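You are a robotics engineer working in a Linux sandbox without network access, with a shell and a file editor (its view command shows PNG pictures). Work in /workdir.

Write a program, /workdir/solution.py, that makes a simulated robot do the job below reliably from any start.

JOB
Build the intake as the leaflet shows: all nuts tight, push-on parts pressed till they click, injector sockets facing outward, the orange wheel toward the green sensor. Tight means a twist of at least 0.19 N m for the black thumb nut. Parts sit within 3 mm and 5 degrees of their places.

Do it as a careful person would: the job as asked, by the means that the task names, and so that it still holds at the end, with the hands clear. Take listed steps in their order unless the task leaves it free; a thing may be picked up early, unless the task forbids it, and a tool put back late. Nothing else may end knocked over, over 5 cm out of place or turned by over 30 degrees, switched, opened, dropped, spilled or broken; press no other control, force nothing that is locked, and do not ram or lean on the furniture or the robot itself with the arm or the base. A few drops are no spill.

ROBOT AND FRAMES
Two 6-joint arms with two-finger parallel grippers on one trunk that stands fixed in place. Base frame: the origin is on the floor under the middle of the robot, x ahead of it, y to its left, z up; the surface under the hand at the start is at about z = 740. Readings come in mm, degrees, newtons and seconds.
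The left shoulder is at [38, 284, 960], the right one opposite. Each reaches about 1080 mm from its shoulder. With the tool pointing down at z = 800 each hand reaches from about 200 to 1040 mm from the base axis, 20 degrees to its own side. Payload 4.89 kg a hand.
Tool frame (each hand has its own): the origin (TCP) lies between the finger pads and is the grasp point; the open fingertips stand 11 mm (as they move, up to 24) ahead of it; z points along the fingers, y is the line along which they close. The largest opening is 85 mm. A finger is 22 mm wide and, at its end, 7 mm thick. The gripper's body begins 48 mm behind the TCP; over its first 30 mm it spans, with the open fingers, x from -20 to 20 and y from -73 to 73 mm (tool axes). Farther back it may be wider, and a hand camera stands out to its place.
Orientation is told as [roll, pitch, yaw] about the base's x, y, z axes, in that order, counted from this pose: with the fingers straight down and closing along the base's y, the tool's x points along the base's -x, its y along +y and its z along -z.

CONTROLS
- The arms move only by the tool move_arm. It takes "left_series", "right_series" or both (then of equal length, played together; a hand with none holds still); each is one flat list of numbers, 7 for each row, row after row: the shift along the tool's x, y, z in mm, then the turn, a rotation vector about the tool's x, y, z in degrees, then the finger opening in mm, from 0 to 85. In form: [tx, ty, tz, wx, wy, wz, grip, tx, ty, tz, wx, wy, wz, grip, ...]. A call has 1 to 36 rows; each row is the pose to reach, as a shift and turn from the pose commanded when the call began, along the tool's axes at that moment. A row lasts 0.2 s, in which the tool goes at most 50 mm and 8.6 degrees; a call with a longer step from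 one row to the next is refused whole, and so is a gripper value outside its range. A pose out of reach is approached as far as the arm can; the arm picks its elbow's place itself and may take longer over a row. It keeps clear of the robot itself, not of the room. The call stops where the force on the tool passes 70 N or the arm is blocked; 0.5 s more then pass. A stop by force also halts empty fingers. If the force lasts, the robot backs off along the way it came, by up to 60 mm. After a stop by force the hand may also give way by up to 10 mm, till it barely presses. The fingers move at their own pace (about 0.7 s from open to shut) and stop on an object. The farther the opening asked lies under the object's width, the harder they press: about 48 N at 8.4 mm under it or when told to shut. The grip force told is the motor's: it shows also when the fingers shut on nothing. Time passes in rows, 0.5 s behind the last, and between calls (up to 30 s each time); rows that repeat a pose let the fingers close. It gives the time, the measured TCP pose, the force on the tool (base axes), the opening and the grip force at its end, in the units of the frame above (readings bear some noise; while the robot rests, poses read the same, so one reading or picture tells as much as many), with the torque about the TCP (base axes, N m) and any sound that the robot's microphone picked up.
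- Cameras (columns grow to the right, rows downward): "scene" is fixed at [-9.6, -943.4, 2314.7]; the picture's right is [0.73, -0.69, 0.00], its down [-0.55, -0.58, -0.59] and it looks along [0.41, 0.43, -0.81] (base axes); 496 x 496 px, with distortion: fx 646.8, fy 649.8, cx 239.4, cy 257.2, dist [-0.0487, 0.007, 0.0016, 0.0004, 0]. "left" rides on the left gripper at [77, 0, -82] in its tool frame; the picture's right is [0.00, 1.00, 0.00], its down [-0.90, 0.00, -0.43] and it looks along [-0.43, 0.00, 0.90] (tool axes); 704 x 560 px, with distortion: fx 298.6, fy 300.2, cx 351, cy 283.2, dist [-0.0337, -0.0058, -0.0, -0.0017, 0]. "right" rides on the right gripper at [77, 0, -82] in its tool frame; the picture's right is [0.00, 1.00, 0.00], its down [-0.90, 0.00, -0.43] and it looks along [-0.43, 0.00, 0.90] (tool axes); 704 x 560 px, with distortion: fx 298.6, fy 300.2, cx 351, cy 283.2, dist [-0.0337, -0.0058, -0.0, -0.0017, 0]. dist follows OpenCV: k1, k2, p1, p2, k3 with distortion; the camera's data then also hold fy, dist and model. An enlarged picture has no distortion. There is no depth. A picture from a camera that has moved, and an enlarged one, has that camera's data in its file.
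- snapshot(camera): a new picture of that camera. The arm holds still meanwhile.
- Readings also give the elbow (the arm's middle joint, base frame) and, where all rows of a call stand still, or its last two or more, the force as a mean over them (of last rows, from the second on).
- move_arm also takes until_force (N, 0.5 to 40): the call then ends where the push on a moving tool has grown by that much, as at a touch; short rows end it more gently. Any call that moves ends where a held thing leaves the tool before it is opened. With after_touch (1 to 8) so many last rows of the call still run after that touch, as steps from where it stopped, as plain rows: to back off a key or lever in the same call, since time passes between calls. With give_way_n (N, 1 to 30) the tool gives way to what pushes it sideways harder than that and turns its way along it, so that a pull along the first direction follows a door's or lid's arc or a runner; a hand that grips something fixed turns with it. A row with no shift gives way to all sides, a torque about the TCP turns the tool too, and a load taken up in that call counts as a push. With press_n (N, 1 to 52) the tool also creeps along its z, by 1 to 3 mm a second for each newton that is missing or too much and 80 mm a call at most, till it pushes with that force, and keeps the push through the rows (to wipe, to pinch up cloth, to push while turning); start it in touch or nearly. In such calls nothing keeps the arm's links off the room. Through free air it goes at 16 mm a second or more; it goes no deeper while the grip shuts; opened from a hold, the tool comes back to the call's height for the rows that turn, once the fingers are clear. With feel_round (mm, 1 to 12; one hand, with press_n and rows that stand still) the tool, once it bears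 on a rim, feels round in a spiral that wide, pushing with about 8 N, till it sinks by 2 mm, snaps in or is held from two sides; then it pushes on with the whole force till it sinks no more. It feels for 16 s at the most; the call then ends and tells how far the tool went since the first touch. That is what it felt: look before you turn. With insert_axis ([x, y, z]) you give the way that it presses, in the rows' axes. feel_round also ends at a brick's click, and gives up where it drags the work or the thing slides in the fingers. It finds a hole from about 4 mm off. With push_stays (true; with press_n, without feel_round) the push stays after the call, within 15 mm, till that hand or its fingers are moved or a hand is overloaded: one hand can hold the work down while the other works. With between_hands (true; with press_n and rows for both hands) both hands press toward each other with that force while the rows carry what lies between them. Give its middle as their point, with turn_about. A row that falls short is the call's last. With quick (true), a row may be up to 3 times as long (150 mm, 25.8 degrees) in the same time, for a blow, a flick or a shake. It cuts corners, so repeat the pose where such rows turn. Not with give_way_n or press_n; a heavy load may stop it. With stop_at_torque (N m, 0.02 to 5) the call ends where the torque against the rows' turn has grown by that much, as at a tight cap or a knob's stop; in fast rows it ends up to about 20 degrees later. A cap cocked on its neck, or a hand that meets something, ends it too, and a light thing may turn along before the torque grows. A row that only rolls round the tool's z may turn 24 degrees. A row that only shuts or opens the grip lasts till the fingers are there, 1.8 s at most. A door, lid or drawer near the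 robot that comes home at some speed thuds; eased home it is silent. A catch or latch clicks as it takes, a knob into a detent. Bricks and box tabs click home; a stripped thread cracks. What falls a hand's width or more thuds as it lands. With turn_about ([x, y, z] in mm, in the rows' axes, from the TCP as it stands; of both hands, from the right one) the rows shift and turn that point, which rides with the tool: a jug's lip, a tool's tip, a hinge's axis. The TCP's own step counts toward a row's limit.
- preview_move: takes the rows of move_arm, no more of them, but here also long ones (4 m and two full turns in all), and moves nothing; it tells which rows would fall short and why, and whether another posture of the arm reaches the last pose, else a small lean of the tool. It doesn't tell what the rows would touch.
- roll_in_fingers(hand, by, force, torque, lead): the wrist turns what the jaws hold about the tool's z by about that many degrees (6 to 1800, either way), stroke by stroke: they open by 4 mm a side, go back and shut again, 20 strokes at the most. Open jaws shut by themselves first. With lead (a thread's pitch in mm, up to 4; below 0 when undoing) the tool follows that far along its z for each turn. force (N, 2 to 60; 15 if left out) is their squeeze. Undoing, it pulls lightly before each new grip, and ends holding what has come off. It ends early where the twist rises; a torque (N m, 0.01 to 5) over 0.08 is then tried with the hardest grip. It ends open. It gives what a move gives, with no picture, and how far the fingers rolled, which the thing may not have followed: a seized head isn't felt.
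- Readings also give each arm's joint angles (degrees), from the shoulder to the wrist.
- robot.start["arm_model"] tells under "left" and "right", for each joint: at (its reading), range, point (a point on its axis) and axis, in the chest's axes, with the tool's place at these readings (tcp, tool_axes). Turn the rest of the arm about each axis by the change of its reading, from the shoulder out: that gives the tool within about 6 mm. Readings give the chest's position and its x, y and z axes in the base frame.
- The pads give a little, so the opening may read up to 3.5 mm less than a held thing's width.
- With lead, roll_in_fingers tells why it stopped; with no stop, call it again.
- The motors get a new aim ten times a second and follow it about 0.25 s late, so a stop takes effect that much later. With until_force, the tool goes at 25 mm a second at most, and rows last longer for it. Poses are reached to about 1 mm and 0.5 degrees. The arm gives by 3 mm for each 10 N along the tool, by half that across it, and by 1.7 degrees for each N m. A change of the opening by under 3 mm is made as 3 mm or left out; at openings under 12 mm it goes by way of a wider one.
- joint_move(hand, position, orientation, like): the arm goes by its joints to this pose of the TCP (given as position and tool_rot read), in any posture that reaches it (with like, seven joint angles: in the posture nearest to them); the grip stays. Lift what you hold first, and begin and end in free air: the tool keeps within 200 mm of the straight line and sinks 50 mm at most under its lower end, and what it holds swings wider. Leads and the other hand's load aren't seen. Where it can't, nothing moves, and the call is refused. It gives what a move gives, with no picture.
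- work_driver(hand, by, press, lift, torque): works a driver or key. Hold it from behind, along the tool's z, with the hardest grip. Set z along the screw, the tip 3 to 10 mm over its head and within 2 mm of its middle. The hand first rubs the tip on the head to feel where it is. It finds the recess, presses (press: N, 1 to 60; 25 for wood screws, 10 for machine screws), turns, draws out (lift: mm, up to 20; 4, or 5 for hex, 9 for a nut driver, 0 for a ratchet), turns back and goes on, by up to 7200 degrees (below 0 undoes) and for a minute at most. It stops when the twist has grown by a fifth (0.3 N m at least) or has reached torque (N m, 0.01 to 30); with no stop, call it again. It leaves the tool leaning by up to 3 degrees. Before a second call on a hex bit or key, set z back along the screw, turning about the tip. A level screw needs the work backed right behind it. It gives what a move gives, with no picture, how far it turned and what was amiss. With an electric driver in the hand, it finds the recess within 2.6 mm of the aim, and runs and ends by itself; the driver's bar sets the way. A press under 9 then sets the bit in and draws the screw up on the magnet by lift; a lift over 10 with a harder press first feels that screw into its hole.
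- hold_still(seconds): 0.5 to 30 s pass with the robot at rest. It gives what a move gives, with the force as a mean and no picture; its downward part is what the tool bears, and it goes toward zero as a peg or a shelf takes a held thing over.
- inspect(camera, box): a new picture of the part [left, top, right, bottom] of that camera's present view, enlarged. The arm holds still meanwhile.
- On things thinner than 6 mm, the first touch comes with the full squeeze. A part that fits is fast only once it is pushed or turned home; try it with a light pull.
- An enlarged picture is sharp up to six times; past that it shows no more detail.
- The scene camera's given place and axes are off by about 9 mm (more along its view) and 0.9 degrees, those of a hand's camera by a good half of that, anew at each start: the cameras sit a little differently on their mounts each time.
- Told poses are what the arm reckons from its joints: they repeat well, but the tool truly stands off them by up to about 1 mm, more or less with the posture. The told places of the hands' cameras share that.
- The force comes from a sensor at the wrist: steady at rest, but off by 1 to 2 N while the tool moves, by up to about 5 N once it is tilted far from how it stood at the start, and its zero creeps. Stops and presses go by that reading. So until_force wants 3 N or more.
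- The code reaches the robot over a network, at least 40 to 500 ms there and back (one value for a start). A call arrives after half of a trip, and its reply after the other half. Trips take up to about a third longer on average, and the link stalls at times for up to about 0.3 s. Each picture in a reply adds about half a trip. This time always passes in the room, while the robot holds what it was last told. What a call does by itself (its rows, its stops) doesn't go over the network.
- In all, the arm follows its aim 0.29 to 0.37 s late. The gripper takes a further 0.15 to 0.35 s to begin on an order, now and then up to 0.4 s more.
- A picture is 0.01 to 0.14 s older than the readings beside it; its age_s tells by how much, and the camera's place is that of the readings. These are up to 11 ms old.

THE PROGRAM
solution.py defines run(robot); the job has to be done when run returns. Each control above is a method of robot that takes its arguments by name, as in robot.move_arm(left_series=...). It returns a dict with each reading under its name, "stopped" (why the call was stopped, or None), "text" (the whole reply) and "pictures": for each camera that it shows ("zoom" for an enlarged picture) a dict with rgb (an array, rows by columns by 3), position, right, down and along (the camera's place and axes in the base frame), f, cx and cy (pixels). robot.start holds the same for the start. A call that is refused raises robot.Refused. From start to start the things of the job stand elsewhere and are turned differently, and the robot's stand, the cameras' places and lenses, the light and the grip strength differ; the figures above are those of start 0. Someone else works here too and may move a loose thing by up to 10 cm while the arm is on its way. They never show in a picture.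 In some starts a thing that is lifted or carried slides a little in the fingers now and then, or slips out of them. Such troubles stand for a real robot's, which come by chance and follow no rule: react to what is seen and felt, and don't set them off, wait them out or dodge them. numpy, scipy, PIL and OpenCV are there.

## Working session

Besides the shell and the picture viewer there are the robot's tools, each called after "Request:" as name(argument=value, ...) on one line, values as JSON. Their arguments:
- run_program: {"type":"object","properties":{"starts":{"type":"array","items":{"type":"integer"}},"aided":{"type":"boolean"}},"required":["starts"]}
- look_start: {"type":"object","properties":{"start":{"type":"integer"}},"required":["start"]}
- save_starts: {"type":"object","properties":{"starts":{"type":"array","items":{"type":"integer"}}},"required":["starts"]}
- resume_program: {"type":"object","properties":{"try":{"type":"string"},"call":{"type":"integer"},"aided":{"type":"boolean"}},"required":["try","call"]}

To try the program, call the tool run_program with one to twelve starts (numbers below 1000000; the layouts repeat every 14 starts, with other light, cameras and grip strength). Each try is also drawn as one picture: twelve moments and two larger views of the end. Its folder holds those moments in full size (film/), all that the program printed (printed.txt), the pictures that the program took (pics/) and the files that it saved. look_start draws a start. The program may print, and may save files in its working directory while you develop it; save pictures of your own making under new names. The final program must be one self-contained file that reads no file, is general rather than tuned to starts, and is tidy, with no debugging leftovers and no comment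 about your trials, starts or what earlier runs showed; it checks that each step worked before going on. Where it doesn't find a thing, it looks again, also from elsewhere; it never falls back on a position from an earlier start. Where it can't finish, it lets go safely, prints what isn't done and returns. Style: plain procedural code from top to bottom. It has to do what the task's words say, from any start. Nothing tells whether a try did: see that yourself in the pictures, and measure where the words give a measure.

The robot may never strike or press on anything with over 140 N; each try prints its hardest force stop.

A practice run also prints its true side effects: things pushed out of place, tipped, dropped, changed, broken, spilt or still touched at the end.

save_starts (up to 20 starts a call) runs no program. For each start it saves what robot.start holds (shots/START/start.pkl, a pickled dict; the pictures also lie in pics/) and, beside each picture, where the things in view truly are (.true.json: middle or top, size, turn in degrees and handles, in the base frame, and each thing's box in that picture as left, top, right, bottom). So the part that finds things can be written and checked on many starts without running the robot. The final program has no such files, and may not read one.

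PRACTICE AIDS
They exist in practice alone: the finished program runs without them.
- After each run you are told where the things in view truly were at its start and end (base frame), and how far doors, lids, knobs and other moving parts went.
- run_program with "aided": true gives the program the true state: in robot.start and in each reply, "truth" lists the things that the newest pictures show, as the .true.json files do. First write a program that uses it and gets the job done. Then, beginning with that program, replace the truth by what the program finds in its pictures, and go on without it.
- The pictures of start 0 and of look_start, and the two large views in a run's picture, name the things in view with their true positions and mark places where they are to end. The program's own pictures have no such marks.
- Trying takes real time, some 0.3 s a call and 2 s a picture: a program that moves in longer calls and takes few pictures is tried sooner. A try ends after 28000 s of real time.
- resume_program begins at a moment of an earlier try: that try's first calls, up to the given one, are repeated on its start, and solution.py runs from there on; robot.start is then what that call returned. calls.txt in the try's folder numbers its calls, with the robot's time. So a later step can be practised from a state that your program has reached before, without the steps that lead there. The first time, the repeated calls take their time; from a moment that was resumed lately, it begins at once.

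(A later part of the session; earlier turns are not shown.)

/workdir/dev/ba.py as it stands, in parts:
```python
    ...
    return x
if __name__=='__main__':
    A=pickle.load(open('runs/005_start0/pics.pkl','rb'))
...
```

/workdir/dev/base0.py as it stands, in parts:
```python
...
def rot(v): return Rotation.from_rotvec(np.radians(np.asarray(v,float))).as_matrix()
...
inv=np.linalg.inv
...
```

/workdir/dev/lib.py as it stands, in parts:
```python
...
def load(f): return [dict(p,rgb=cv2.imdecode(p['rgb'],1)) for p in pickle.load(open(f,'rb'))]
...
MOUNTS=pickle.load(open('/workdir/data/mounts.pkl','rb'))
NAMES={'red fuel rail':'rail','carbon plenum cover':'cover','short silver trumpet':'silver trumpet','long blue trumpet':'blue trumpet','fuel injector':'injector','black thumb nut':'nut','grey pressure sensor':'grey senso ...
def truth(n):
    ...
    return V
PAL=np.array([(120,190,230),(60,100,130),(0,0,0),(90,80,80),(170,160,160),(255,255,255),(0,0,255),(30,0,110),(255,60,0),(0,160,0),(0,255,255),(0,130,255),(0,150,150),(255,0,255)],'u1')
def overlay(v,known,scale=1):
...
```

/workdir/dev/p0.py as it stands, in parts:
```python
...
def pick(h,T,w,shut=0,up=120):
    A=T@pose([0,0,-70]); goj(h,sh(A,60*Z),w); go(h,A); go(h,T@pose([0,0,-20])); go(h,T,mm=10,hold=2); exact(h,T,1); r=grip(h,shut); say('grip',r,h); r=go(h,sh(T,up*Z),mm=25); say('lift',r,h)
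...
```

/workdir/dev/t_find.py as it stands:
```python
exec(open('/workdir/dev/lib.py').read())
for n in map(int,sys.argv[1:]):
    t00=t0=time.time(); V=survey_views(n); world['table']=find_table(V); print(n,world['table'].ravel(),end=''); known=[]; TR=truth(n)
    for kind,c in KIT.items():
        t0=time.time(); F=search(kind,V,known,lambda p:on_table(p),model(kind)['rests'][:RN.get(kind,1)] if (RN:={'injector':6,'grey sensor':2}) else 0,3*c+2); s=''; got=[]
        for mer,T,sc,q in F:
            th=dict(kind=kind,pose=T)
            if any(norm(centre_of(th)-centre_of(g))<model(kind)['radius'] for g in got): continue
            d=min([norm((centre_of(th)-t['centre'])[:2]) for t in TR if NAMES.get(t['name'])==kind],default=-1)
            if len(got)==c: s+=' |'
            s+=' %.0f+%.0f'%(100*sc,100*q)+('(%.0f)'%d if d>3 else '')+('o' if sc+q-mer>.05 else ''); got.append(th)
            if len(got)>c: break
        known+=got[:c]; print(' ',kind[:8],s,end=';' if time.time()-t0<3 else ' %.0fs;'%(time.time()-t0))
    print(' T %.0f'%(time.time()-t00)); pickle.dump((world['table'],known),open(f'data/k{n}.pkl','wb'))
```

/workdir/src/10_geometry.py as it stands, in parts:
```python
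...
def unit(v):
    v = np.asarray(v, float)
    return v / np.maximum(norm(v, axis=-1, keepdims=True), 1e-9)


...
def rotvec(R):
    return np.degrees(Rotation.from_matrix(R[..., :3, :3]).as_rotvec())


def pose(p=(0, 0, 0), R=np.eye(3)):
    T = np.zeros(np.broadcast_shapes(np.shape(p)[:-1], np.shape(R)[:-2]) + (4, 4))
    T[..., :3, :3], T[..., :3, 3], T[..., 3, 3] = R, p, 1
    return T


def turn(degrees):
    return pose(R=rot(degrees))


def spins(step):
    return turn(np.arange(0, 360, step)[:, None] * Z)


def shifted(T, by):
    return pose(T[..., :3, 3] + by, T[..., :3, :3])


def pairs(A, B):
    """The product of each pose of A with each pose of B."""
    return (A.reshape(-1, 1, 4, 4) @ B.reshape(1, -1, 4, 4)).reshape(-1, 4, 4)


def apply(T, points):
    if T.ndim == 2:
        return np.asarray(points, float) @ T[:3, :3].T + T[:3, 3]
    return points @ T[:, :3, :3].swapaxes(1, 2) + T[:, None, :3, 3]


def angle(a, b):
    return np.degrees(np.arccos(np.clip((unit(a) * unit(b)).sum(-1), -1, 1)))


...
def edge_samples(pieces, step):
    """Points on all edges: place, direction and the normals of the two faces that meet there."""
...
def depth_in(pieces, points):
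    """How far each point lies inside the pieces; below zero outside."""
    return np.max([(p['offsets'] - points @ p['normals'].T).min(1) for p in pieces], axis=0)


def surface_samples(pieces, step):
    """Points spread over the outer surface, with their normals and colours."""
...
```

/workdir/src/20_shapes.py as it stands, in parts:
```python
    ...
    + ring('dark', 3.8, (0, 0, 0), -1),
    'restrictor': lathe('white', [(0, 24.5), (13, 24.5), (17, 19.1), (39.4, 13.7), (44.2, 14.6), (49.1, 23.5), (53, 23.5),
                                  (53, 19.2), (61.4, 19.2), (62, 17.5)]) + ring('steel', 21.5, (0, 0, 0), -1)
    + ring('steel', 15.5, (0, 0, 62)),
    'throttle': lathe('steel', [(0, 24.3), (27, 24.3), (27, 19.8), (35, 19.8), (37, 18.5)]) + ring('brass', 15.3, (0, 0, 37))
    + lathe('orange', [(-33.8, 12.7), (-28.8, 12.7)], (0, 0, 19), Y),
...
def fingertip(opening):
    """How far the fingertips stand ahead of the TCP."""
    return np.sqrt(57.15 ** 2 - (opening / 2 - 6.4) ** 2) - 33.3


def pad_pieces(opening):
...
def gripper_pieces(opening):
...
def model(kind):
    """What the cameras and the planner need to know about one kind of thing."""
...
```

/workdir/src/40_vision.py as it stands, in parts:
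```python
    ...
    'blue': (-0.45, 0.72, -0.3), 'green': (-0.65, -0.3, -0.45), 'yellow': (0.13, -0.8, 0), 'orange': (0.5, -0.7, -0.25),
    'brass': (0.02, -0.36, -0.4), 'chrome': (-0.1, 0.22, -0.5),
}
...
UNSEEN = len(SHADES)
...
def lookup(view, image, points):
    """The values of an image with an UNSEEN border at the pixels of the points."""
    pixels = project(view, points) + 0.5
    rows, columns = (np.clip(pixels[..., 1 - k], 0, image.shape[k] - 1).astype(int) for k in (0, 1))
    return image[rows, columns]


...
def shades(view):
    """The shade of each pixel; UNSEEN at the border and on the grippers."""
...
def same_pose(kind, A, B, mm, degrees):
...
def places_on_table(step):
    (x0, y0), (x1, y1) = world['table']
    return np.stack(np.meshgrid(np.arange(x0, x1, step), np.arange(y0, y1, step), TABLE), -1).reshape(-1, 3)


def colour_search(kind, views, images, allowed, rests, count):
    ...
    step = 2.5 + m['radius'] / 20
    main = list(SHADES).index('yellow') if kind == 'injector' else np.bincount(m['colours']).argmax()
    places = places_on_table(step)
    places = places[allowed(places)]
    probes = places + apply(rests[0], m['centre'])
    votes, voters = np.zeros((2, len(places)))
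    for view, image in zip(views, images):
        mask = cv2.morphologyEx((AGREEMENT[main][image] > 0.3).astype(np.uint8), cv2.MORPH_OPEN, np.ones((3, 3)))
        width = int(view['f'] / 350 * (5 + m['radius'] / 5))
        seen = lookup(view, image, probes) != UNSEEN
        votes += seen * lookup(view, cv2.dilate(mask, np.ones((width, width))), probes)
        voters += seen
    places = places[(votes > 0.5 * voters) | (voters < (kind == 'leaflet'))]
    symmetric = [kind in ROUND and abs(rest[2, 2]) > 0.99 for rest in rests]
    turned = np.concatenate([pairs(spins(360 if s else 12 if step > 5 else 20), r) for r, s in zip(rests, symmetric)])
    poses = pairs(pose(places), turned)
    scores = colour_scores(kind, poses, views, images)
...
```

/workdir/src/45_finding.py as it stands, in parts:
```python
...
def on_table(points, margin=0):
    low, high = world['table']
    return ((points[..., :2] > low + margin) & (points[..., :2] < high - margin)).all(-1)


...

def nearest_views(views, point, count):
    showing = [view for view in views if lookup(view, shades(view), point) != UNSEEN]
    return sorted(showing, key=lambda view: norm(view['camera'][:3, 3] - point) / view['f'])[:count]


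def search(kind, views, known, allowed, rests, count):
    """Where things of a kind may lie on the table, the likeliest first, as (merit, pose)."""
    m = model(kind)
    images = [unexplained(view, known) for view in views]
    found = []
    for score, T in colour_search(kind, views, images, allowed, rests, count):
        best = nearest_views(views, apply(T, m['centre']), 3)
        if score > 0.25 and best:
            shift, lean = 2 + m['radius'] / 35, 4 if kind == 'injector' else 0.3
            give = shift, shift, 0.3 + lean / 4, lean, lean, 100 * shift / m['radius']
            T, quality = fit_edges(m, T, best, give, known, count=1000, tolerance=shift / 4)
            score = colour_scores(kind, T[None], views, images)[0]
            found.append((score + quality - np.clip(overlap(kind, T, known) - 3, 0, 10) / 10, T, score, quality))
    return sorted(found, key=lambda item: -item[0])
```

```bash
cd /workdir; python - <<'E'
s=open('src/40_vision.py').read()
s=s.replace("'brass': (0.02, -0.36, -0.4), 'chrome'","'brass': (0.02, -0.36, -0.4), 'felt': (-0.36, -0.03, -0.2), 'chrome'")
s=s.replace("(5 + m['radius'] / 5))","(4 + (25 if 'trumpet' in kind else m['radius'] / 5)))")
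open('src/40_vision.py','w').write(s)
s=open('src/45_finding.py').read()
a=s.index("def nearest_views"); b=s.index("def search")
s=s[:a]+'''def nearest_views(views, kind, T, count):
    """The views that show the most of a thing."""
    points = apply(T, model(kind)['spots'])
    detail = [np.mean(lookup(view, shades(view), points) != UNSEEN) * view['f'] / norm(view['camera'][:3, 3] - T[:3, 3])
              for view in views]
    return [views[i] for i in np.argsort(detail)[::-1][:count] if detail[i] > 0.05]


'''+s[b:]
s=s.replace("nearest_views(views, apply(T, m['centre']), 3)","nearest_views(views, kind, T, 3)")
open('src/45_finding.py','w').write(s)
E
sed -i 's/(0,150,150),(255,0,255)/(0,150,150),(120,200,120),(90,80,80),(255,0,255)/' dev/lib.py
export OMP_NUM_THREADS=1 OPENCV_FOR_THREADS_NUM=1; (python dev/t_find.py 0 1 2 3 4 5 6 > /tmp/o1 &  python dev/t_find.py 7 8 9 10 11 12 13 >/tmp/o2; wait; cat /tmp/o1 /tmp/o2 | awk -F';' '{print $1,$2,$8,$12,$NF}')
```

```text
0 [ 500. -815. 1200.  480.]  base  76+58 6s   leaflet  61+46 4s   injector  43+53 44+53 40+55 30+52 4s   silver t  60+64 57+60 | 34+33(249)o  T 42
1 [ 500. -815. 1190.  480.]  base  79+50 6s   leaflet  64+56 4s   injector  46+57 41+59 32+65 35+59 4s   silver t  60+60 57+59 | 36+33(233)o  T 41
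2 [ 600. -820. 1295.  475.]  base  63+30 7s   leaflet  49+36 4s   injector  45+60 48+51 35+51(3) 33+49 4s   silver t  60+48 63+45 | 37+34(294)  T 60
3 [ 450. -765. 1140.  525.]  base  66+53 5s   leaflet  75+55 3s   injector  39+64 43+58 43+51 26+51   silver t  61+58 55+48 | 24+23(464)  T 32
4 [ 450. -670. 1135.  625.]  base  76+46 5s   leaflet  61+51 3s   injector  47+60 37+56(3) 37+49 34+51   silver t  62+46(4) 61+47(4) | 27+15(289)  T 33
5 [ 450. -515. 1140.  775.]  base  70+51 5s   leaflet  72+57 4s   injector  44+64 41+61 42+55 36+56   silver t  59+59 56+53 | 30+23(548)  T 33
6 [ 550. -820. 1245.  475.]  base  62+48 5s   leaflet  62+59 3s   injector  46+57 40+55 35+56 35+55 4s   silver t  65+52 65+50 | 30+24(461)  T 36
7 [ 495. -715. 1180.  575.]  base  76+48 6s   leaflet  57+40 4s   injector  46+49 32+49(4) 32+46(3) 37+39 4s   silver t  62+54 57+49 | 47+33(276)  T 56
8 [ 445. -770. 1135.  525.]  base  76+37 6s   leaflet  66+38 4s   injector  48+48 41+44 35+49 33+45 4s   silver t  59+68(4) 56+59(5) | 37+31(643)  T 39
9 [ 550. -620. 1240.  675.]  base  73+50 6s   leaflet  63+64 4s   injector  45+57 45+52 36+58 38+55 4s   silver t  60+52 52+47 | 22+22(743)  T 35
10 [ 550. -670. 1245.  625.]  base  78+47 6s   leaflet  64+81 3s   injector  47+56 44+50 32+55   silver t  62+48 54+51 | 38+15(397)  T 37
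11 [ 350. -615. 1045.  675.]  base  74+48 5s   leaflet  66+36   injector  50+57 44+56 44+54 48+49   silver t  58+49 48+57 | 43+26(131)  T 47
12 [ 450. -715. 1140.  580.]  base  75+51 6s   leaflet  65+81 3s   injector  47+57 45+56 42+57 31+37(8)   silver t  62+50 53+53 | 28+20(274)  T 30
13 [ 550. -715. 1245.  575.]  base  75+35 6s   leaflet  57+42 4s   injector  41+60 37+57 37+47 28+47(15) 3s   silver t  61+56 56+48(3) | 33+33(491)o  T 41
```

```bash
cd /workdir
cat > /tmp/a.py <<'E'
import pickle,glob,numpy as np
for n in (0,1,2,5,11,14,15,27,28):
    s=pickle.load(open(f'/workdir/shots/{n}/start.pkl','rb'))
    if n==0: print([k for k in s]); print(s['arm_model']['right'])
    print(n,s['chest position'],s['chest axes'][0],s['left_position'],s['left_tool_rot'],s['right_position'],s['right_tool_rot'],s['right_joint angles'])
E
python /tmp/a.py; sed -n 1,12p runs/012_start0/calls.txt | cut -c1-200; ls runs/012_start0 runs | head -60
```

```text
['stopped', 'text', 'clock', 'left_position', 'left_tool_rot', 'left_contact_force', 'left_moment', 'left_gripper_width', 'left_grip_force', 'left_joint angles', 'left_elbow', 'right_position', 'right_tool_rot', 'right_contact_force', 'right_moment', 'right_gripper_width', 'right_grip_force', 'right_joint angles', 'right_elbow', 'chest position', 'chest axes', 'pictures', 'arm_model']
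{'at': [-6.19, 7.02, 0.0, 94.43, 101.41, 90.02, -6.18], 'range': [[-170.0, 170.0], [-95.0, 112.0], [0.0, 0.0], [2.0, 164.0], [-66.0, 273.0], [-170.0, 170.0], [-175.0, 175.0]], 'point': [[60.0, -420.0, 0.0], [74.9, -282.8, 0.0], [74.9, -282.8, 0.0], [112.4, -418.6, 421.8], [494.4, -460.1, 344.0], [508.1, -333.8, 344.0], [607.4, -344.7, 243.9]], 'axis': [[0.0, 0.0, 1.0], [0.1079, 0.9942, 0.0], [0.0, 0.0, 0.0], [0.1079, 0.9942, 0.0], [-0.1079, -0.9942, 0.0], [-0.9942, 0.1079, 0.0007], [-0.0008, -0.0003, -1.0]], 'slides': [False, False, False, False, False, False, False], 'tcp': [607.3, -344.7, 101.8], 'tool_axes': [[-1.0, 0.0002, 0.0008], [0.0002, 1.0, -0.0003], [-0.0008, -0.0003, -1.0]]}
0 [-0.1, 0.1, 960.0] [1.0, 0.0, 0.0] [619.0, 195.4, 1022.5] [0.0, 0.0, 0.0] [607.3, -344.7, 1062.0] [0.0, 0.0, 0.0] [-6.2, 7.0, 0.0, 94.4, 101.4, 90.0, -6.2]
1 [-0.1, 0.1, 960.2] [1.0, 0.0, 0.0] [620.8, 98.7, 1026.2] [0.0, 0.0, 0.0] [534.5, -386.0, 1032.1] [-0.1, 0.0, 0.0] [-12.2, -2.7, 0.0, 109.0, 106.4, 90.1, -12.2]
2 [-0.1, 0.1, 959.9] [1.0, 0.0, 0.0] [532.8, 172.1, 1066.2] [0.0, 0.0, 0.0] [621.4, -386.8, 1069.0] [-0.1, 0.0, 0.0] [-10.4, 8.1, 0.0, 92.1, 100.3, 90.1, -10.4]
5 [0.1, -0.1, 960.0] [1.0, 0.0, 0.0] [599.8, 233.5, 1053.7] [0.0, 0.0, 0.1] [522.3, -202.0, 1075.4] [0.1, 0.1, 0.1] [10.0, 1.0, 0.0, 98.9, 99.8, 89.9, 9.9]
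11 [-0.1, 0.1, 959.9] [1.0, 0.0, 0.0] [640.7, 275.1, 1102.7] [0.0, 0.1, 0.0] [537.3, -158.0, 1096.0] [0.1, 0.0, 0.0] [14.5, 5.1, 0.0, 91.5, 96.7, 89.9, 14.4]
14 [0.2, -0.1, 960.1] [1.0, 0.0, 0.0] [612.2, 141.9, 1085.5] [0.0, 0.0, 0.0] [633.4, -476.4, 1028.2] [0.0, 0.0, -0.1] [-19.1, 11.3, 0.0, 94.5, 105.8, 90.0, -19.0]
15 [-0.0, 0.0, 960.0] [1.0, 0.0, 0.0] [608.3, 74.0, 1024.7] [0.0, -0.1, 0.1] [511.8, -344.9, 1034.2] [0.1, -0.1, -0.1] [-7.6, -5.4, 0.0, 111.2, 106.0, 89.9, -7.5]
27 [0.1, 0.0, 960.1] [1.0, 0.0, 0.0] [581.6, 152.2, 1035.6] [-0.1, 0.0, 0.0] [615.9, -465.1, 1103.2] [0.0, 0.0, 0.0] [-18.6, 6.9, 0.0, 88.5, 95.4, 90.0, -18.6]
28 [0.1, 0.3, 960.0] [1.0, 0.0, 0.0] [614.2, 116.3, 1019.6] [-0.1, 0.0, 0.1] [528.5, -339.2, 1022.3] [0.0, 0.0, 0.0] [-6.6, -2.3, 0.0, 110.2, 107.9, 90.0, -6.6]
1 1.9 s move_arm
2 7.2 s move_arm
3 8.5 s move_arm
4 9.8 s move_arm
5 11.3 s move_arm
6 12.4 s move_arm
7 14.8 s move_arm
8 16.7 s move_arm
9 16.8 s inspect
10 24.2 s move_arm
11 25.3 s move_arm
12 26.4 s move_arm
runs:
002_start0
003_start0
005_start0
006_start0
007_start0
008_start1
008_start2
008_start3
008_start4
008_start5
008_start6
008_start7
009_start0
009_start10
009_start11
009_start12
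009_start13
009_start8
009_start9
010_start0
011_start0
012_start0

runs/012_start0:
calls.txt
film
film.png
log.txt
pics
printed.txt
solution.py
```

```bash
cd /workdir; cat > src/30_arm.py <<'E'
# ---------------------------------------------------------------- the arms

world = {}
DOWN = np.diag([-1.0, 1, -1])
JOINT_LOW, JOINT_HIGH = np.array([[-160, -90, 8, -58, 15, -166], [160, 105, 156, 265, 165, 166]])
BALL_RADII = np.array([65, 65, 60, 50, 50, 55, 55, 55, 55, 35, 70, 45])


class Trouble(Exception):
    """A step did not work."""


def dot(a, b):
    return (a * b).sum(-1)


def swung(ahead, pitch):
    return ahead * np.sin(pitch)[..., None] + Z * np.cos(pitch)[..., None]


def joints_for(hand, T):
    """The joint angles for tool poses; the elbow reads zero where a pose is out of reach."""
    side, x, z = hand['side'], T[..., :3, 0], T[..., :3, 2]
    wrist = T[..., :3, 3] - 242 * z - hand['shoulder']
    pan = np.arctan2(wrist[..., 1], wrist[..., 0]) + side * np.arcsin(134 / norm(wrist[..., :2], axis=-1).clip(134))
    ahead = np.stack([np.cos(pan), np.sin(pan), 0 * pan], -1)
    across = np.cross(Z, ahead)
    link = unit(np.cross(z, across))
    out, up = dot(wrist - 100 * link, ahead), (wrist - 100 * link)[..., 2]
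    elbow = np.arccos(np.clip((out ** 2 + up ** 2 - 425 ** 2 - 392 ** 2) / (2 * 425 * 392), -1, 1))
    lift = np.arctan2(out, up) - np.arctan2(392 * np.sin(elbow), 425 + 392 * np.cos(elbow))
    return np.degrees(np.stack([-side * pan, lift, elbow, lift + elbow + np.arctan2(link[..., 2], dot(link, ahead)),
                                np.arccos(np.clip(-side * dot(z, across), -1, 1)),
                                np.arctan2(side * dot(x, np.cross(z, link)), -dot(x, link))], -1))


def arm_at(hand, joints):
    """The tool poses for joint angles, and the centres of the balls that stand for the arm."""
    side, (pan, lift, elbow, bend, swing, roll) = hand['side'], np.radians(joints).T
    ahead = np.stack([np.cos(pan), -side * np.sin(pan), 0 * pan], -1)
    inward = -side * np.cross(Z, ahead)
    knee = hand['shoulder'] + 425 * swung(ahead, lift)
    forearm, link = 392 * swung(ahead, lift + elbow), swung(ahead, lift + elbow - bend + np.pi / 2)
    wrist = knee + forearm + 134 * inward + 100 * link
    z = side * np.cross(link, inward) * np.sin(swing)[..., None] + inward * np.cos(swing)[..., None]
    x = side * np.cross(z, link) * np.sin(roll)[..., None] - link * np.cos(roll)[..., None]
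    balls = [(hand['shoulder'] + knee) / 2 + 138 * inward, knee + 138 * inward, knee, knee + 0.4 * forearm,
             knee + 0.7 * forearm, knee + forearm, wrist - 100 * link, wrist, wrist + 100 * z,
             wrist + 148 * z + 83 * x, wrist + 180 * z, wrist + 235 * z]
    return pose(wrist + 242 * z, np.stack([x, np.cross(z, x), z], -1)), np.stack(balls, -2)


def in_range(joints):
    return ((joints > JOINT_LOW) & (joints < JOINT_HIGH)).all(-1)


def arm_balls(hand, T):
    return arm_at(hand, joints_for(hand, T))[1]


def arm_gap(a, b, count=len(BALL_RADII)):
    """The least distance between two arms, by their first `count` balls."""
    gaps = norm(a[..., :, None, :] - b[..., None, :, :], axis=-1) - BALL_RADII[:, None] - BALL_RADII
    gaps[..., count:, count:] = np.inf
    return gaps.min((-1, -2))


def other(hand):
    return next(h for h in world['hands'] if h is not hand)


def take_readings(reply):
    for hand in world['hands']:
        name = hand['name']
        axes = Rotation.from_euler('xyz', reply[name + '_tool_rot'], degrees=True).as_matrix() @ DOWN
        hand.update(tool=pose(reply[name + '_position'], axes), opening=reply[name + '_gripper_width'],
                    force=np.array(reply.get(name + '_mean force') or reply[name + '_contact_force']))
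    return reply


def between(A, B, shares):
    shares = np.asarray(shares)[..., None]
    return pose(A[:3, 3] + shares * (B - A)[:3, 3], A[:3, :3] @ rot(shares * rotvec(inv(A) @ B)))


def line(A, B, step=30):
    """Rows along the straight way from one pose to another."""
    count = int(max(norm((B - A)[:3, 3]) / step, norm(rotvec(inv(A) @ B)) / 7)) + 1
    return between(A, B, np.arange(1, count + 1) / count)


def joint_way(hand, A, B):
    """Rows along which all joints turn evenly from one pose to another."""
    poses = arm_at(hand, np.linspace(joints_for(hand, A), joints_for(hand, B), 400))[0]
    steps = inv(poses[:-1]) @ poses[1:]
    rows = np.cumsum(np.maximum(norm(steps[:, :3, 3], axis=1) / 35, norm(rotvec(steps), axis=1) / 7))
    return np.concatenate([poses[np.searchsorted(rows, np.arange(1, rows[-1]))], [B]])


def send(hand, poses, **options):
    """Play poses as rows. Gives the reason if the robot stopped on the way."""
    for start in range(0, len(poses), 24):
        batch = np.array(poses[start:start + 24])
        steps = inv(hand['aim']) @ batch
        rows = np.c_[steps[:, :3, 3], rotvec(steps), np.full(len(steps), hand['grip'])]
        reply = take_readings(world['robot'].move_arm(**{hand['name'] + '_series': rows.ravel().tolist()}, **options))
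        hand['aim'] = hand['tool'] if reply['stopped'] else batch[-1]
        if reply['stopped']:
            return reply['stopped']
    return None


def glide(hand, poses):
    """Move through free air, and bring the reckoned aim in line with the readings."""
    length = norm((poses[-1] - hand['aim'])[:3, 3]) + 3 * norm(rotvec(inv(hand['aim']) @ poses[-1]))
    stopped = send(hand, [*poses, poses[-1]])
    miss = norm((hand['tool'] - poses[-1])[:3, 3])
    hand['aim'] = between(hand['aim'], hand['tool'], min(1, 0.35 + length / 200 + (miss > 3)))
    if stopped or miss > 15:
        raise Trouble(f'the {hand["name"]} arm did not get through: {stopped}')


def move_straight(hand, T, step=25):
    glide(hand, line(hand['aim'], T, step))


def feel_to(hand, T, force):
    """Move slowly towards a pose. Tells whether the hand touched something on the way."""
    return send(hand, line(hand['aim'], T, 4), until_force=force) is not None


def set_grip(hand, opening):
    if abs(opening - hand['grip']) > 0.5:
        hand['grip'] = float(np.clip(opening, 0, 85))
        send(hand, [hand['aim']] * 5)
E
cat > src/50_planning.py <<'E'
# ---------------------------------------------------------------- room to move

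MAP_CORNER, MAP_SIZE = np.array([250, -950]), np.array([1200, 1900])
# From easy to tight: the fingers' gap beside the part, the margin to other things, and the cost of it.
ROOMS = ((6, 4, 0), (4, 2.5, 1), (2.5, 1.2, 3))


def footprint(thing):
    """The heights of a thing's top over the cells of the map that it covers."""
    if not np.array_equal(thing.get('drawn'), thing['pose']):
        thing['drawn'], thing['patches'] = thing['pose'], []
        for piece in model(thing['kind'])['solids']:
            corners = apply(thing['pose'], np.vstack(piece['rings']))[:, :2] - MAP_CORNER
            low, high = (np.clip(c, 0, MAP_SIZE).astype(int) for c in (corners.min(0), corners.max(0) + 2))
            x, y = np.arange(low[0], high[0])[:, None] + MAP_CORNER[0], np.arange(low[1], high[1]) + MAP_CORNER[1]
            normals = piece['normals'] @ thing['pose'][:3, :3].T
            bottom, top = np.zeros(high - low), np.full(high - low, 2000.0)
            for (a, b, c), offset in zip(normals, piece['offsets'] + normals @ thing['pose'][:3, 3]):
                height = (offset - a * x - b * y) / (c or 1e-9)
                bottom, top = (np.maximum(bottom, height), top) if c < 0 else (bottom, np.minimum(top, height))
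            thing['patches'].append((tuple(map(slice, low, high)), np.where(top >= bottom, top, 0).astype(np.int16)))
    return thing['patches']


def height_map(without=None):
    heights = np.zeros(MAP_SIZE, np.int16)
    for thing in world['things']:
        if thing is not without and not thing.get('hand'):
            for cells, tops in footprint(thing):
                heights[cells] = np.maximum(heights[cells], tops)
    return heights


def widened(heights, margin):
    size = 2 * round(margin) + 1
    shape = cv2.getStructuringElement(cv2.MORPH_ELLIPSE if margin < 5 else cv2.MORPH_RECT, (size, size))
    return cv2.dilate(heights, shape) + np.int16(margin + 1)


def clear_of(heights, points, floor=1.3):
    """Whether each point lies over the map and over the table."""
    x, y = (np.clip(points[..., k] - MAP_CORNER[k] + 0.5, 0, MAP_SIZE[k] - 1).astype(int) for k in (0, 1))
    return (points[..., 2] > heights[x, y]) & (points[..., 2] > TABLE + floor)


@functools.lru_cache(None)
def hand_points(opening):
    """Points on the hand; the farther from the fingertips, the more they stand out."""
    pads, pieces = pad_pieces(opening), gripper_pieces(opening)
    cloud = [edge_samples(pads, 4)[:, 0], *(ring for piece in pads for ring in piece['rings'])]
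    for solids, step, margin in ((pieces[len(pads):], 7, 0.5), (WRIST_PIECES, 13, 5)):
        points, normals, _ = surface_samples(solids, step)
        cloud += [points + margin * normals, edge_samples(solids, 2 * step)[:, 0]]
    return np.vstack(cloud)


def room_at(T, width, maps):
    """The easiest of the ROOMS in which the fingers can come down round a part and shut; None if none."""
    if clear_of(maps[-1], apply(T, hand_points(round(width)))).all():
        for room, heights in zip(ROOMS, maps):
            points = hand_points(min(85, round(width + 2 * room[0])))
            if all(clear_of(heights, apply(P, points)).all() for P in (T, backed_off(T, 20))):
                return room
    return None


def backed_off(T, distance):
    """The pose from which the fingers come down: as straight above as the plane of their pads allows."""
    return shifted(T, distance * unit(Z - T[..., :3, 1] * T[..., 2:3, 1]))


def way_is_clear(hand, poses, heights, tall):
    """Whether the arm, the hand and what it holds can pass through the poses."""
    poses = np.concatenate([line(A, B, 12) for A, B in zip(poses, poses[1:])])
    joints = joints_for(hand, poses)
    balls = arm_at(hand, joints)[1]
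    if not in_range(joints).all() or not clear_of(tall, balls[:, :9]).all():
        return False
    if arm_gap(balls, arm_balls(other(hand), other(hand)['aim'])).min() < 10:
        return False
    points = hand_points(round(min(85, hand['opening'])))
    if hand['held']:
        skin = model(hand['held']['kind'])['skin']
        points = np.vstack([points, apply(hand['hold'], skin[::1 + len(skin) // 500])])
    return clear_of(heights, apply(poses, points), 8).all()


def way_up(hand, T, height):
    """The corners of a way up from a pose; at the end of the arm's reach it slants towards the shoulder."""
    inward = unit((hand['shoulder'] - T[:3, 3]) * [1, 1, 0])
    first = shifted(T, min(height, 30) * Z)
    for slope in (0, 0.3, 0.6):
        top = shifted(first, max(height - 30, 0) * (Z + slope * inward))
        if in_range(joints_for(hand, np.array([first, top]))).all():
            return [T, first, top]
    return None


def plan_way(hand, goal):
    """Rows that lead to a pose, over all that stands between."""
    plain = height_map()
    heights, tall = widened(plain, 12), widened(plain, 65)
    rises = []
    for T in (hand['aim'], goal):
        ways = filter(None, (way_up(hand, T, height) for height in (0, 20, 45, 75, 110, 150, 200, 260)))
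        rises.append([way for way in ways if way_is_clear(hand, [way[-1]] * 2, heights, tall)])
    ends = sorted(itertools.product(*rises), key=lambda pair: pair[0][-1][2, 3] + pair[1][-1][2, 3])
    inner = shifted(between(hand['aim'], goal, 0.5), 0)
    inner[:3, 3] = 520, inner[1, 3], TABLE + 330
    for through in ([], [inner]):
        for up, down in ends:
            stations = [up[-1], *through, down[-1]]
            across = [T for A, B in zip(stations, stations[1:]) for T in joint_way(hand, A, B)]
            if in_range(joints_for(hand, np.array(stations))).all() and way_is_clear(hand, [up[-1]] + across, heights, tall):
                rows = [[T for A, B in zip(way, way[1:]) if not np.allclose(A, B) for T in line(A, B, 20)]
                        for way in (up, down[::-1])]
                return rows[0] + across + rows[1]
    return None


# ---------------------------------------------------------------- holds and routes

def pinch(at, width, spins_of_fingers, tilts, bites, cost=0, axes=np.eye(3)):
    """Holds whose pads meet at a point. `bites` tells how far the fingertips reach past it."""
    at = np.array([0, 0, at] if np.isscalar(at) else at, float)
    turns = pairs(turn(np.array(spins_of_fingers)[:, None] * Z), turn(np.array(tilts)[:, None] * Y))
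    return [(pose(at, axes) @ turns @ pose(R=DOWN) @ pose((bite - fingertip(width)) * Z), width, cost + 0.7 * i)
            for i, bite in enumerate(bites)]


def around(middles, spread, step):
    return [middle + offset for middle in middles for offset in np.arange(-spread, spread + 0.1, step)]


ANY_SPIN, ALONG_X, ALONG_Y = range(0, 360, 15), (90, 270), (0, 180)
STEEP, ANY_TILT, SIDEWAYS = around([0], 30, 7.5), around([0], 135, 7.5), around([-90, 90], 40, 10)
ENDS = rot(90 * X)
PINCHES = {
    'injector': pinch(31, 17, around(ALONG_Y, 15, 7.5), STEEP, (7, 4))
    + pinch(9, 17, np.arange(0, 360, 7.5), SIDEWAYS, (5.5, 3.5)) + pinch(12, 17, np.arange(0, 360, 7.5), SIDEWAYS, (5.5, 3.5), 0.3)
    + pinch((-5.2, 0, 31.5), 27.3, around(ALONG_X, 7.5, 7.5), SIDEWAYS, (5, 3), 1)
    + pinch(52, 10, np.arange(0, 360, 7.5), SIDEWAYS, (4,), 2) + pinch(26, 52, ALONG_Y, ANY_SPIN, (5, 3), 2, ENDS),
    'rail': [hold for y in (0, -20, 20) for hold in pinch((0, y, 18), 19, ALONG_X, ANY_TILT, (7, 2), abs(y) / 10)],
    'cover': pinch(53, 40, ANY_SPIN, STEEP, (4.5, 3, 1.5)),
    'nut': pinch(9.6, 23.2, ANY_SPIN, ANY_TILT, (5.5, 3, 1)) + pinch(7.5, 15, ALONG_Y, ANY_SPIN, (7,), 2, ENDS),
    'blue trumpet': pinch(53, 50, ANY_SPIN, ANY_TILT, (12, 7)) + pinch(9.5, 42, ANY_SPIN, SIDEWAYS, (10,), 1),
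    'silver trumpet': pinch(35, 50, ANY_SPIN, ANY_TILT, (11, 7)) + pinch(9.5, 42, ANY_SPIN, SIDEWAYS, (10,), 1),
    'green sensor': pinch(16, 18, ANY_SPIN, ANY_TILT, (6, 4)) + pinch(13, 26, ALONG_Y, ANY_SPIN, (7,), 2, ENDS),
    'grey sensor': pinch(9.5, 20, ALONG_X, ANY_TILT, (5.5, 3.5)) + pinch(9.5, 28, ALONG_Y, ANY_TILT, (5.5, 3.5))
    + pinch(12.5, 25, ALONG_Y, ANY_SPIN, (4,), 2, ENDS),
    'restrictor': pinch(50, 47, ANY_SPIN, ANY_TILT, (11, 7)) + pinch(8, 49, ANY_SPIN, SIDEWAYS, (11,), 1)
    + pinch(31, 62, ALONG_Y, ANY_SPIN, (10,), 2, ENDS),
    'throttle': pinch(18, 48.6, ANY_SPIN, ANY_TILT, (9, 4)) + pinch(33, 39.6, ANY_SPIN, STEEP, (4.5,), 2),
    'filter': pinch(50, 48, ANY_SPIN, ANY_TILT, (10, 5)) + pinch(13, 57.2, ANY_SPIN, SIDEWAYS, (8,), 1),
}


@functools.lru_cache(None)
def holds(kind):
    """The tool poses in a part's frame at which only the pads touch it, their widths and their costs."""
    m, kept = model(kind), []
    points = np.vstack([m['skin'][::1 + len(m['skin']) // 1500], m['corners']])
    for poses, width, cost in PINCHES[kind]:
        tip = fingertip(width)
        for G in poses:
            x, y, z = apply(inv(G), points).T
            beside = (z < tip) & (abs(x) < np.interp(tip - z, (0, 3.7, 30, 36), (7.3, 11.3, 11.3, 20)))
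            if not (beside & (abs(y) < width / 2 + 35) & ((abs(y) > width / 2 + 1) | (z < -45))).any():
                kept.append((G, width, cost))
    return tuple(map(np.array, zip(*kept)))


def stance_cost(hand, T, rise=30):
    """How awkward tool poses are for an arm; infinite where it cannot take them and rise from them."""
    joints = joints_for(hand, T)
    fine = in_range(joints) & in_range(joints_for(hand, shifted(T, rise * Z)))
    cost = (joints[..., 5] / 130) ** 4 + (18 / joints[..., 2].clip(8)) ** 2 + ((joints[..., 4] - 90) / 65) ** 4
    return np.where(fine, cost + norm(T[..., :3, 3] - hand['shoulder'], axis=-1) / 400, np.inf)


def lean(T):
    return angle(T[..., :3, 2], -Z)


def picks(hand, kind, P, maps):
    """The holds by which a hand can take a part from a pose, as (cost, hold, room), the cheapest first."""
    grips, widths, costs = holds(kind)
    T = P @ grips
    cost = costs + stance_cost(hand, T) + (lean(T) / 30) ** 2 + (T[:, 2, 1] / 0.15) ** 2
    rooms = [(i, room_at(T[i], widths[i], maps)) for i in np.flatnonzero((cost < np.inf) & (lean(T) < 63) & (abs(T[:, 2, 1]) < 0.4))]
    return sorted([(cost[i] + room[2], i, room) for i, room in rooms if room], key=lambda pick: pick[0])


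def carry(hand, kind, options, goals, maps, most_lean):
    """The cheapest of the picks and goal poses that go together, as a leg of a route; None if none."""
    grips, widths, _ = holds(kind)
    if not options:
        return None
    T = pairs(goals, grips[[i for _, i, _ in options]])
    upright = np.flatnonzero(lean(T) < most_lean)
    cost = np.array([pick[0] for pick in options])[upright % len(options)]
    cost += stance_cost(hand, T[upright]) + (lean(T[upright]) / (most_lean / 2.5)) ** 2
    best = dict(cost=np.inf)
    for k in np.argsort(cost)[:150]:
        if cost[k] >= best['cost']:
            break
        _, i, pick_room = options[upright[k] % len(options)]
        room = room_at(T[upright[k]], widths[i], maps)
        if room and cost[k] + room[2] / 2 < best['cost']:
            best = dict(cost=cost[k] + room[2] / 2, hand=hand, hold=grips[i], width=widths[i], pick_room=pick_room,
                        goal=goals[upright[k] // len(options)], room=room)
    return best if 'hand' in best else None


def hands_apart(A, width_a, B, width_b):
    """Whether two hands can hold the same part, the second coming in with its fingers open."""
    solids = gripper_pieces(round(width_a + 8)) + gripper_pieces(round(width_a)) + WRIST_PIECES
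    return all(depth_in(solids, apply(inv(A) @ B, hand_points(round(width_b + gap)))).max() < -1.8 for gap in (0, 11))


def meeting(giver, A, B):
    """A pose in the air at which two hands can hold a part by the holds A and B; None if none."""
    turns = pairs(np.concatenate([[np.eye(4)], pairs(spins(45), turn(30 * X))]), spins(15))
    poses = pairs(pose([[x, y, TABLE + 230] for x in (520, 620) for y in (-80, 0, 80)]), turns)
    cost = 1 - poses[:, 2, 2]
    for hand, G in ((giver, A), (other(giver), B)):
        cost = cost + stance_cost(hand, poses @ G) + stance_cost(hand, poses @ G @ pose(-70 * Z)) + (lean(poses @ G) / 90) ** 4
    heights = widened(height_map(), 20)
    for i in np.argsort(cost)[:40]:
        if cost[i] < np.inf and arm_gap(arm_balls(giver, poses[i] @ A), arm_balls(other(giver), poses[i] @ B), 8) > 35:
            if all(clear_of(heights, apply(poses[i] @ G, hand_points(30))).all() for G in (A, B)):
                return poses[i]
    return None


def hand_over_leg(giver, kind, options, goals, maps, most_lean):
    """A leg on which the other hand takes the part over and brings it to the goal; None if none."""
    grips, widths, costs = holds(kind)
    from_above = [(costs[i], i, ROOMS[0]) for i in np.flatnonzero(lean(grips) < most_lean)]
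    for _ in range(6):
        second = carry(other(giver), kind, from_above, goals, maps, most_lean)
        if not second:
            break
        for cost, i, room in [pick for pick in options if grips[pick[1]][2, 3] < 30][:25]:
            if hands_apart(grips[i], widths[i], second['hold'], second['width']):
                if meeting(giver, grips[i], second['hold']) is not None:
                    return dict(cost=cost + second['cost'], hand=giver, hold=grips[i], width=widths[i], pick_room=room,
                                second=second)
        from_above = [pick for pick in from_above if not np.array_equal(grips[pick[1]], second['hold'])]
    return None


def free_spots(heights, count):
    """Roomy places on the table, within easy reach."""
    free = cv2.distanceTransform((heights == 0).astype(np.uint8), cv2.DIST_L2, 3)
    places = places_on_table(20)
    places = places[on_table(places, 55)]
    room = free[tuple((places[:, :2] - MAP_CORNER).astype(int).T)]
    far = np.max([norm((places - hand['shoulder'])[:, :2], axis=1) for hand in world['hands']], axis=0)
    merit, spots = np.minimum(room, 90) - np.maximum(far - 820, 0) / 8, []
    while len(spots) < count and merit.max() > -np.inf:
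        spots.append((places[merit.argmax()], room[merit.argmax()]))
        merit[norm(places - spots[-1][0], axis=1) < 90] = -np.inf
    return spots


def resting_goals(kind, heights):
    """Sets of poses in which a part can be put down on the way, upright ones first."""
    m = model(kind)
    rests = m['rests'][:2] if kind == 'injector' else sorted(m['rests'], key=lambda rest: -rest[2, 2])
    spots = [spot for spot, room in free_spots(heights, 6) if room > min(m['radius'], 60) + 10]
    for rest in rests:
        for spot in spots if rest[2, 2] > -0.9 else []:
            poses = pose(spot) @ spins(15) @ rest
            poses = poses[clear_of(heights, apply(poses, m['spots']) + 2 * Z, 0).all(1)]
            yield from [poses] if kind in ROUND and rest[2, 2] > 0.9 else np.array_split(poses, 6)


def plan_route(thing, seats, most_lean):
    """The first leg of the shortest route of a part to one of its seat poses; None if none."""
    kind, heights = thing['kind'], height_map(thing)
    maps = [widened(heights, room[1]) for room in ROOMS]
    queue, seen = [(thing['pose'], None)], []
    while queue and len(seen) < 40:
        P, first = queue.pop(0)
        options = [(hand, picks(hand, kind, P, maps)) for hand in world['hands']]
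        legs = [carry(hand, kind, found, seats, maps, most_lean) for hand, found in options]
        if kind == 'injector' and not any(legs):
            legs = [hand_over_leg(hand, kind, found, seats, maps, most_lean) for hand, found in options if found]
        if any(legs):
            return first or dict(min(filter(None, legs), key=lambda leg: leg['cost']), last=True)
        stops = []
        for goals in resting_goals(kind, heights):
            legs = [carry(hand, kind, found, goals, maps, 63) for hand, found in options if len(goals)]
            stops += [min(filter(None, legs), key=lambda leg: leg['cost'])] if any(legs) else []
        for leg in sorted(stops, key=lambda leg: leg['cost'] - 10 * leg['goal'][2, 2])[:10]:
            if not any(same_pose(kind, leg['goal'], T, 30, 30) for T in seen):
                seen.append(leg['goal'])
                queue.append((leg['goal'], first or dict(leg, last=False)))
    return None
E
cat > dev/t_plan.py <<'E'
exec(open('/workdir/dev/lib.py').read())
def mkhands():
    world['hands']=[dict(name=n,side=s,shoulder=np.array([60,420*s,960.]),held=None,opening=85,grip=85,aim=pose([450,540*s,1060],DOWN)) for n,s in (('left',1),('right',-1))]
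SE=[('injector',(-78,y,16)) for y in ROW]+[('rail',(-78,0,60))]+[('nut',(x,y,87)) for x,y in RAIL_STUDS]+[(k+' trumpet',(0,y,38.5)) for k,y in zip(('silver','blue','blue','silver'),ROW)]+[('cover',(0,0,62))]+[('nut',(x,y,66)) for x,y in COVER_STUDS]+[('grey sensor',(0,82,107)),('green sensor',(0,-82,107)),('restrictor',(0,0,110)),('throttle',(0,0,163)),('filter',(0,0,190))]
if __name__=='__main__':
  for n in map(int,sys.argv[1:]):
    world['table'],world['things']=pickle.load(open(f'data/k{n}.pkl','rb')); mkhands(); B=world['things'][0]['pose']; out='%d %s: '%(n,B[:2,3].round()); t00=time.time()
    for kind,p in SE:
        S=B@pose(p); seats=S@spins(15 if kind in ROUND else 180 if kind=='grey sensor' else 360)
        c=[t for t in world['things'] if t['kind']==kind and not t.get('fitted')]
        if not c: out+=' %s:missing'%kind[:3]; continue
        t=c[0]; t0=time.time(); s=''
        for k in range(4):
            leg=plan_route(t,seats,1.5 if kind=='nut' else 32)
            if not leg: s+='NONE'+str(t['pose'][:2,3].round()); break
            s+=leg['hand']['name'][0]+('%.0f'%lean(t['pose']@leg['hold']) if lean(t['pose']@leg['hold'])>9 else '')+'.!?'[ROOMS.index(leg['pick_room'])]
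            l2=leg.get('second',leg)
            if 'second' in leg: s+='H'
            if lean(l2['goal']@l2['hold'])>5: s+='%.0f'%lean(l2['goal']@l2['hold'])
            if l2['room']!=ROOMS[0]: s+='_'+'.!?'[ROOMS.index(l2['room'])]
            if leg['last']: break
            t['pose']=leg['goal']; s+='>'
        t['pose']=S; t['fitted']=True; out+=' %s:%s'%(kind[:3],s)+('(%.0fs)'%(time.time()-t0) if time.time()-t0>3 else '')
    print(out,'T%.0f'%(time.time()-t00),flush=True)
E
python - <<'E'
exec(open('/workdir/dev/t_plan.py').read().split("if __name__")[0]); mkhands()
for h in world['hands']:
    T=pose([[600,100*h['side'],900],[700,300*h['side'],800]],rot([[10,20,30],[-30,10,-70]])@DOWN); q=joints_for(h,T); print(q,abs(arm_at(h,q)[0]-T).max())
print(joints_for(h,pose([607.3, -344.7, 1062.0],DOWN)), len(hand_points(30)))
for k in PINCHES: t=time.time(); print(k,len(holds(k)[0]),sum(len(p[0]) for p in PINCHES[k]),'%.1f'%(time.time()-t),end='; ')
E
export OMP_NUM_THREADS=1 OPENCV_FOR_THREADS_NUM=1; timeout 500 python dev/t_plan.py 0
```

```text
[[ 17.43  35.19  76.62  89.82  87.73  47.37]
 [ -6.56  45.33  76.01  94.93  76.06 -81.54]] 1.1368683772161603e-13
[[ 14.57  33.1   80.59  93.63  80.52 -17.49]
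 [  4.3   48.11  70.85  93.06 104.94  79.45]] 1.1368683772161603e-13
[ -6.2    7.    94.46 101.45  90.    -6.2 ] 1992
injector 3780 4812 0.3; rail 236 444 0.0; cover 380 648 0.1; nut 2712 2712 0.2; blue trumpet 2208 2208 0.2; silver trumpet 2160 2208 0.2; green sensor 1824 1824 0.1; grey sensor 344 344 0.0; restrictor 2256 2256 0.2; throttle 806 1992 0.1; filter 2072 2208 0.2; 0 [ 808. -169.]:  inj:r.13>r.H inj:l.H inj:l.H inj:l.13>l.H rai:r. nut:l. nut:l.>r. sil:r. blu:r. blu:r. sil:r. cov:r. nut:l. nut:r. gre:r45.45>r. gre:r33.60>r. res:r.>r62!30 thr:r. fil:r. T10
```

```bash
cd /workdir; sed -i "s/leg=plan_route(t,seats,1.5 if kind=='nut' else 32)/leg=plan_route(t,seats,1.5 if kind=='nut' else 17)/" dev/t_plan.py; export OMP_NUM_THREADS=1 OPENCV_FOR_THREADS_NUM=1; (timeout 550 python dev/t_plan.py 0 1 2 3 4 5 6 > /tmp/o1 &  timeout 550 python dev/t_plan.py 7 8 9 10 11 12 13 >/tmp/o2; wait; cat /tmp/o1 /tmp/o2)
```

```text
0 [ 808. -169.]:  inj:r.H inj:l.H inj:l.H inj:l.H rai:r. nut:l. nut:l.>r. sil:r. blu:r. blu:r. sil:r. cov:r. nut:l. nut:r. gre:r45.45>r. gre:r33.60>r. res:r.>r46.45>r.(4s) thr:r. fil:r. T13
1 [ 807. -169.]:  inj:l14.10>l.H inj:r!H inj:NONE[985. 241.] inj:l.H rai:l. nut:l. nut:r. sil:r. blu:r. blu:r15.15 sil:r. cov:r. nut:l. nut:l.>r. gre:r.>r45.45>r. gre:r41.52>r. res:r39.52>r. thr:r. fil:r. T8
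2 [ 908. -175.]:  inj:l.H inj:l.H inj:NONE[981. -20.] inj:l.H rai:r.7 nut:r. nut:l.>r. sil:r.7 blu:r. blu:r. sil:r. cov:r. nut:NONE[677. 214.](8s) nut:r. gre:r.>r45!45>r.7 gre:r.>l40.52>r.7 res:r46.45>r. thr:r. fil:r.7 T17
3 [ 757. -120.]:  inj:l.>l.H inj:l.H inj:l.H inj:l.H rai:r. nut:l. nut:l. sil:r. blu:r. blu:r. sil:r. cov:r. nut:l. nut:r. gre:r45.45>r. gre:r41.53>r. res:r.6>r46.45>r.(3s) thr:r. fil:r. T8
4 [756. -21.]:  inj:l.H inj:l.H inj:l.H inj:l.H rai:l. nut:l! nut:l. sil:r. blu:r. blu:r. sil:r. cov:r. nut:l. nut:r. gre:r.>r52.37>r. gre:r.>r40.53>r. res:r39.52>r. thr:r. fil:r. T9
5 [756. 131.]:  inj:l.H inj:l.H inj:l.H inj:l34.H rai:l. nut:l. nut:l. sil:l15.15 blu:r. blu:l. sil:r. cov:l. nut:l. nut:l? gre:r45.45>l. gre:l41.52>l. res:r46.45>l. thr:l. fil:l. T5
6 [ 858. -171.]:  inj:l.H inj:l.H inj:l.H inj:l.H rai:r. nut:l. nut:l.>r. sil:r. blu:r. blu:r. sil:r. cov:r. nut:l. nut:l30.30>r. gre:r45?45>r. gre:r41.53>r. res:r46.45>r. thr:r. fil:r. T6
7 [807. -68.]:  inj:l.H inj:NONE[876.  31.] inj:l.H inj:l12!H rai:l. nut:l. nut:l. sil:r. blu:r. blu:r. sil:r. cov:r. nut:l.8>l. nut:r. gre:r45.45>r. gre:r.>r33.60>r. res:r54.37>r. thr:r. fil:r. T9
8 [ 755. -122.]:  inj:l.H inj:l.H inj:l.H inj:l.H rai:r. nut:l. nut:l. sil:r. blu:r. blu:r. sil:r. cov:r. nut:l. nut:l.>r. gre:NONE[ 637. -187.] gre:r33!60>r. res:r46.45>r. thr:r. fil:r. T6
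9 [858.  30.]:  inj:l.H inj:l.H inj:l.H inj:l.H rai:l.7 nut:l. nut:l. sil:r15.15 blu:r.7 blu:r. sil:r. cov:l. nut:l. nut:l.>r. gre:r.>r45.45>l. gre:l41.52>l.7 res:r53.37>l. thr:r.7 fil:r15.15 T9
10 [857. -22.]:  inj:l.H inj:l.H inj:NONE[887. 208.] inj:missing rai:l. nut:l. nut:l. sil:r.7 blu:r. blu:r15.15 sil:r22.23>r. cov:r. nut:l. nut:l.>r. gre:r45.45>l. gre:r.>r40.53>r. res:r46.45>r. thr:r.7 fil:r.7 T7
11 [657.  30.]:  inj:l.H inj:l.H inj:l.H inj:l.8>l.H rai:l. nut:l. nut:l. sil:r. blu:r. blu:r. sil:r. cov:l. nut:l. nut:l. gre:l45.45>l. gre:NONE[509. -82.] res:r46.45>r. thr:r. fil:r. T5
12 [758. -69.]:  inj:l.H inj:l.H inj:l.H inj:l.>l.H rai:l. nut:l?8>l. nut:l. sil:r. blu:r. blu:r. sil:r. cov:r. nut:l. nut:l.>r. gre:r45.45>r. gre:r33.60>r. res:r54.37>r. thr:r. fil:r. T7
13 [855. -70.]:  inj:l.H inj:l.H inj:l.H inj:NONE[942.  25.] rai:r. nut:l. nut:l. sil:r. blu:r.7 blu:r. sil:r. cov:r. nut:l. nut:l.>r. gre:r45.45>r.7 gre:r.>l40.52>r. res:r54.38>r. thr:r. fil:r.7 T7
```

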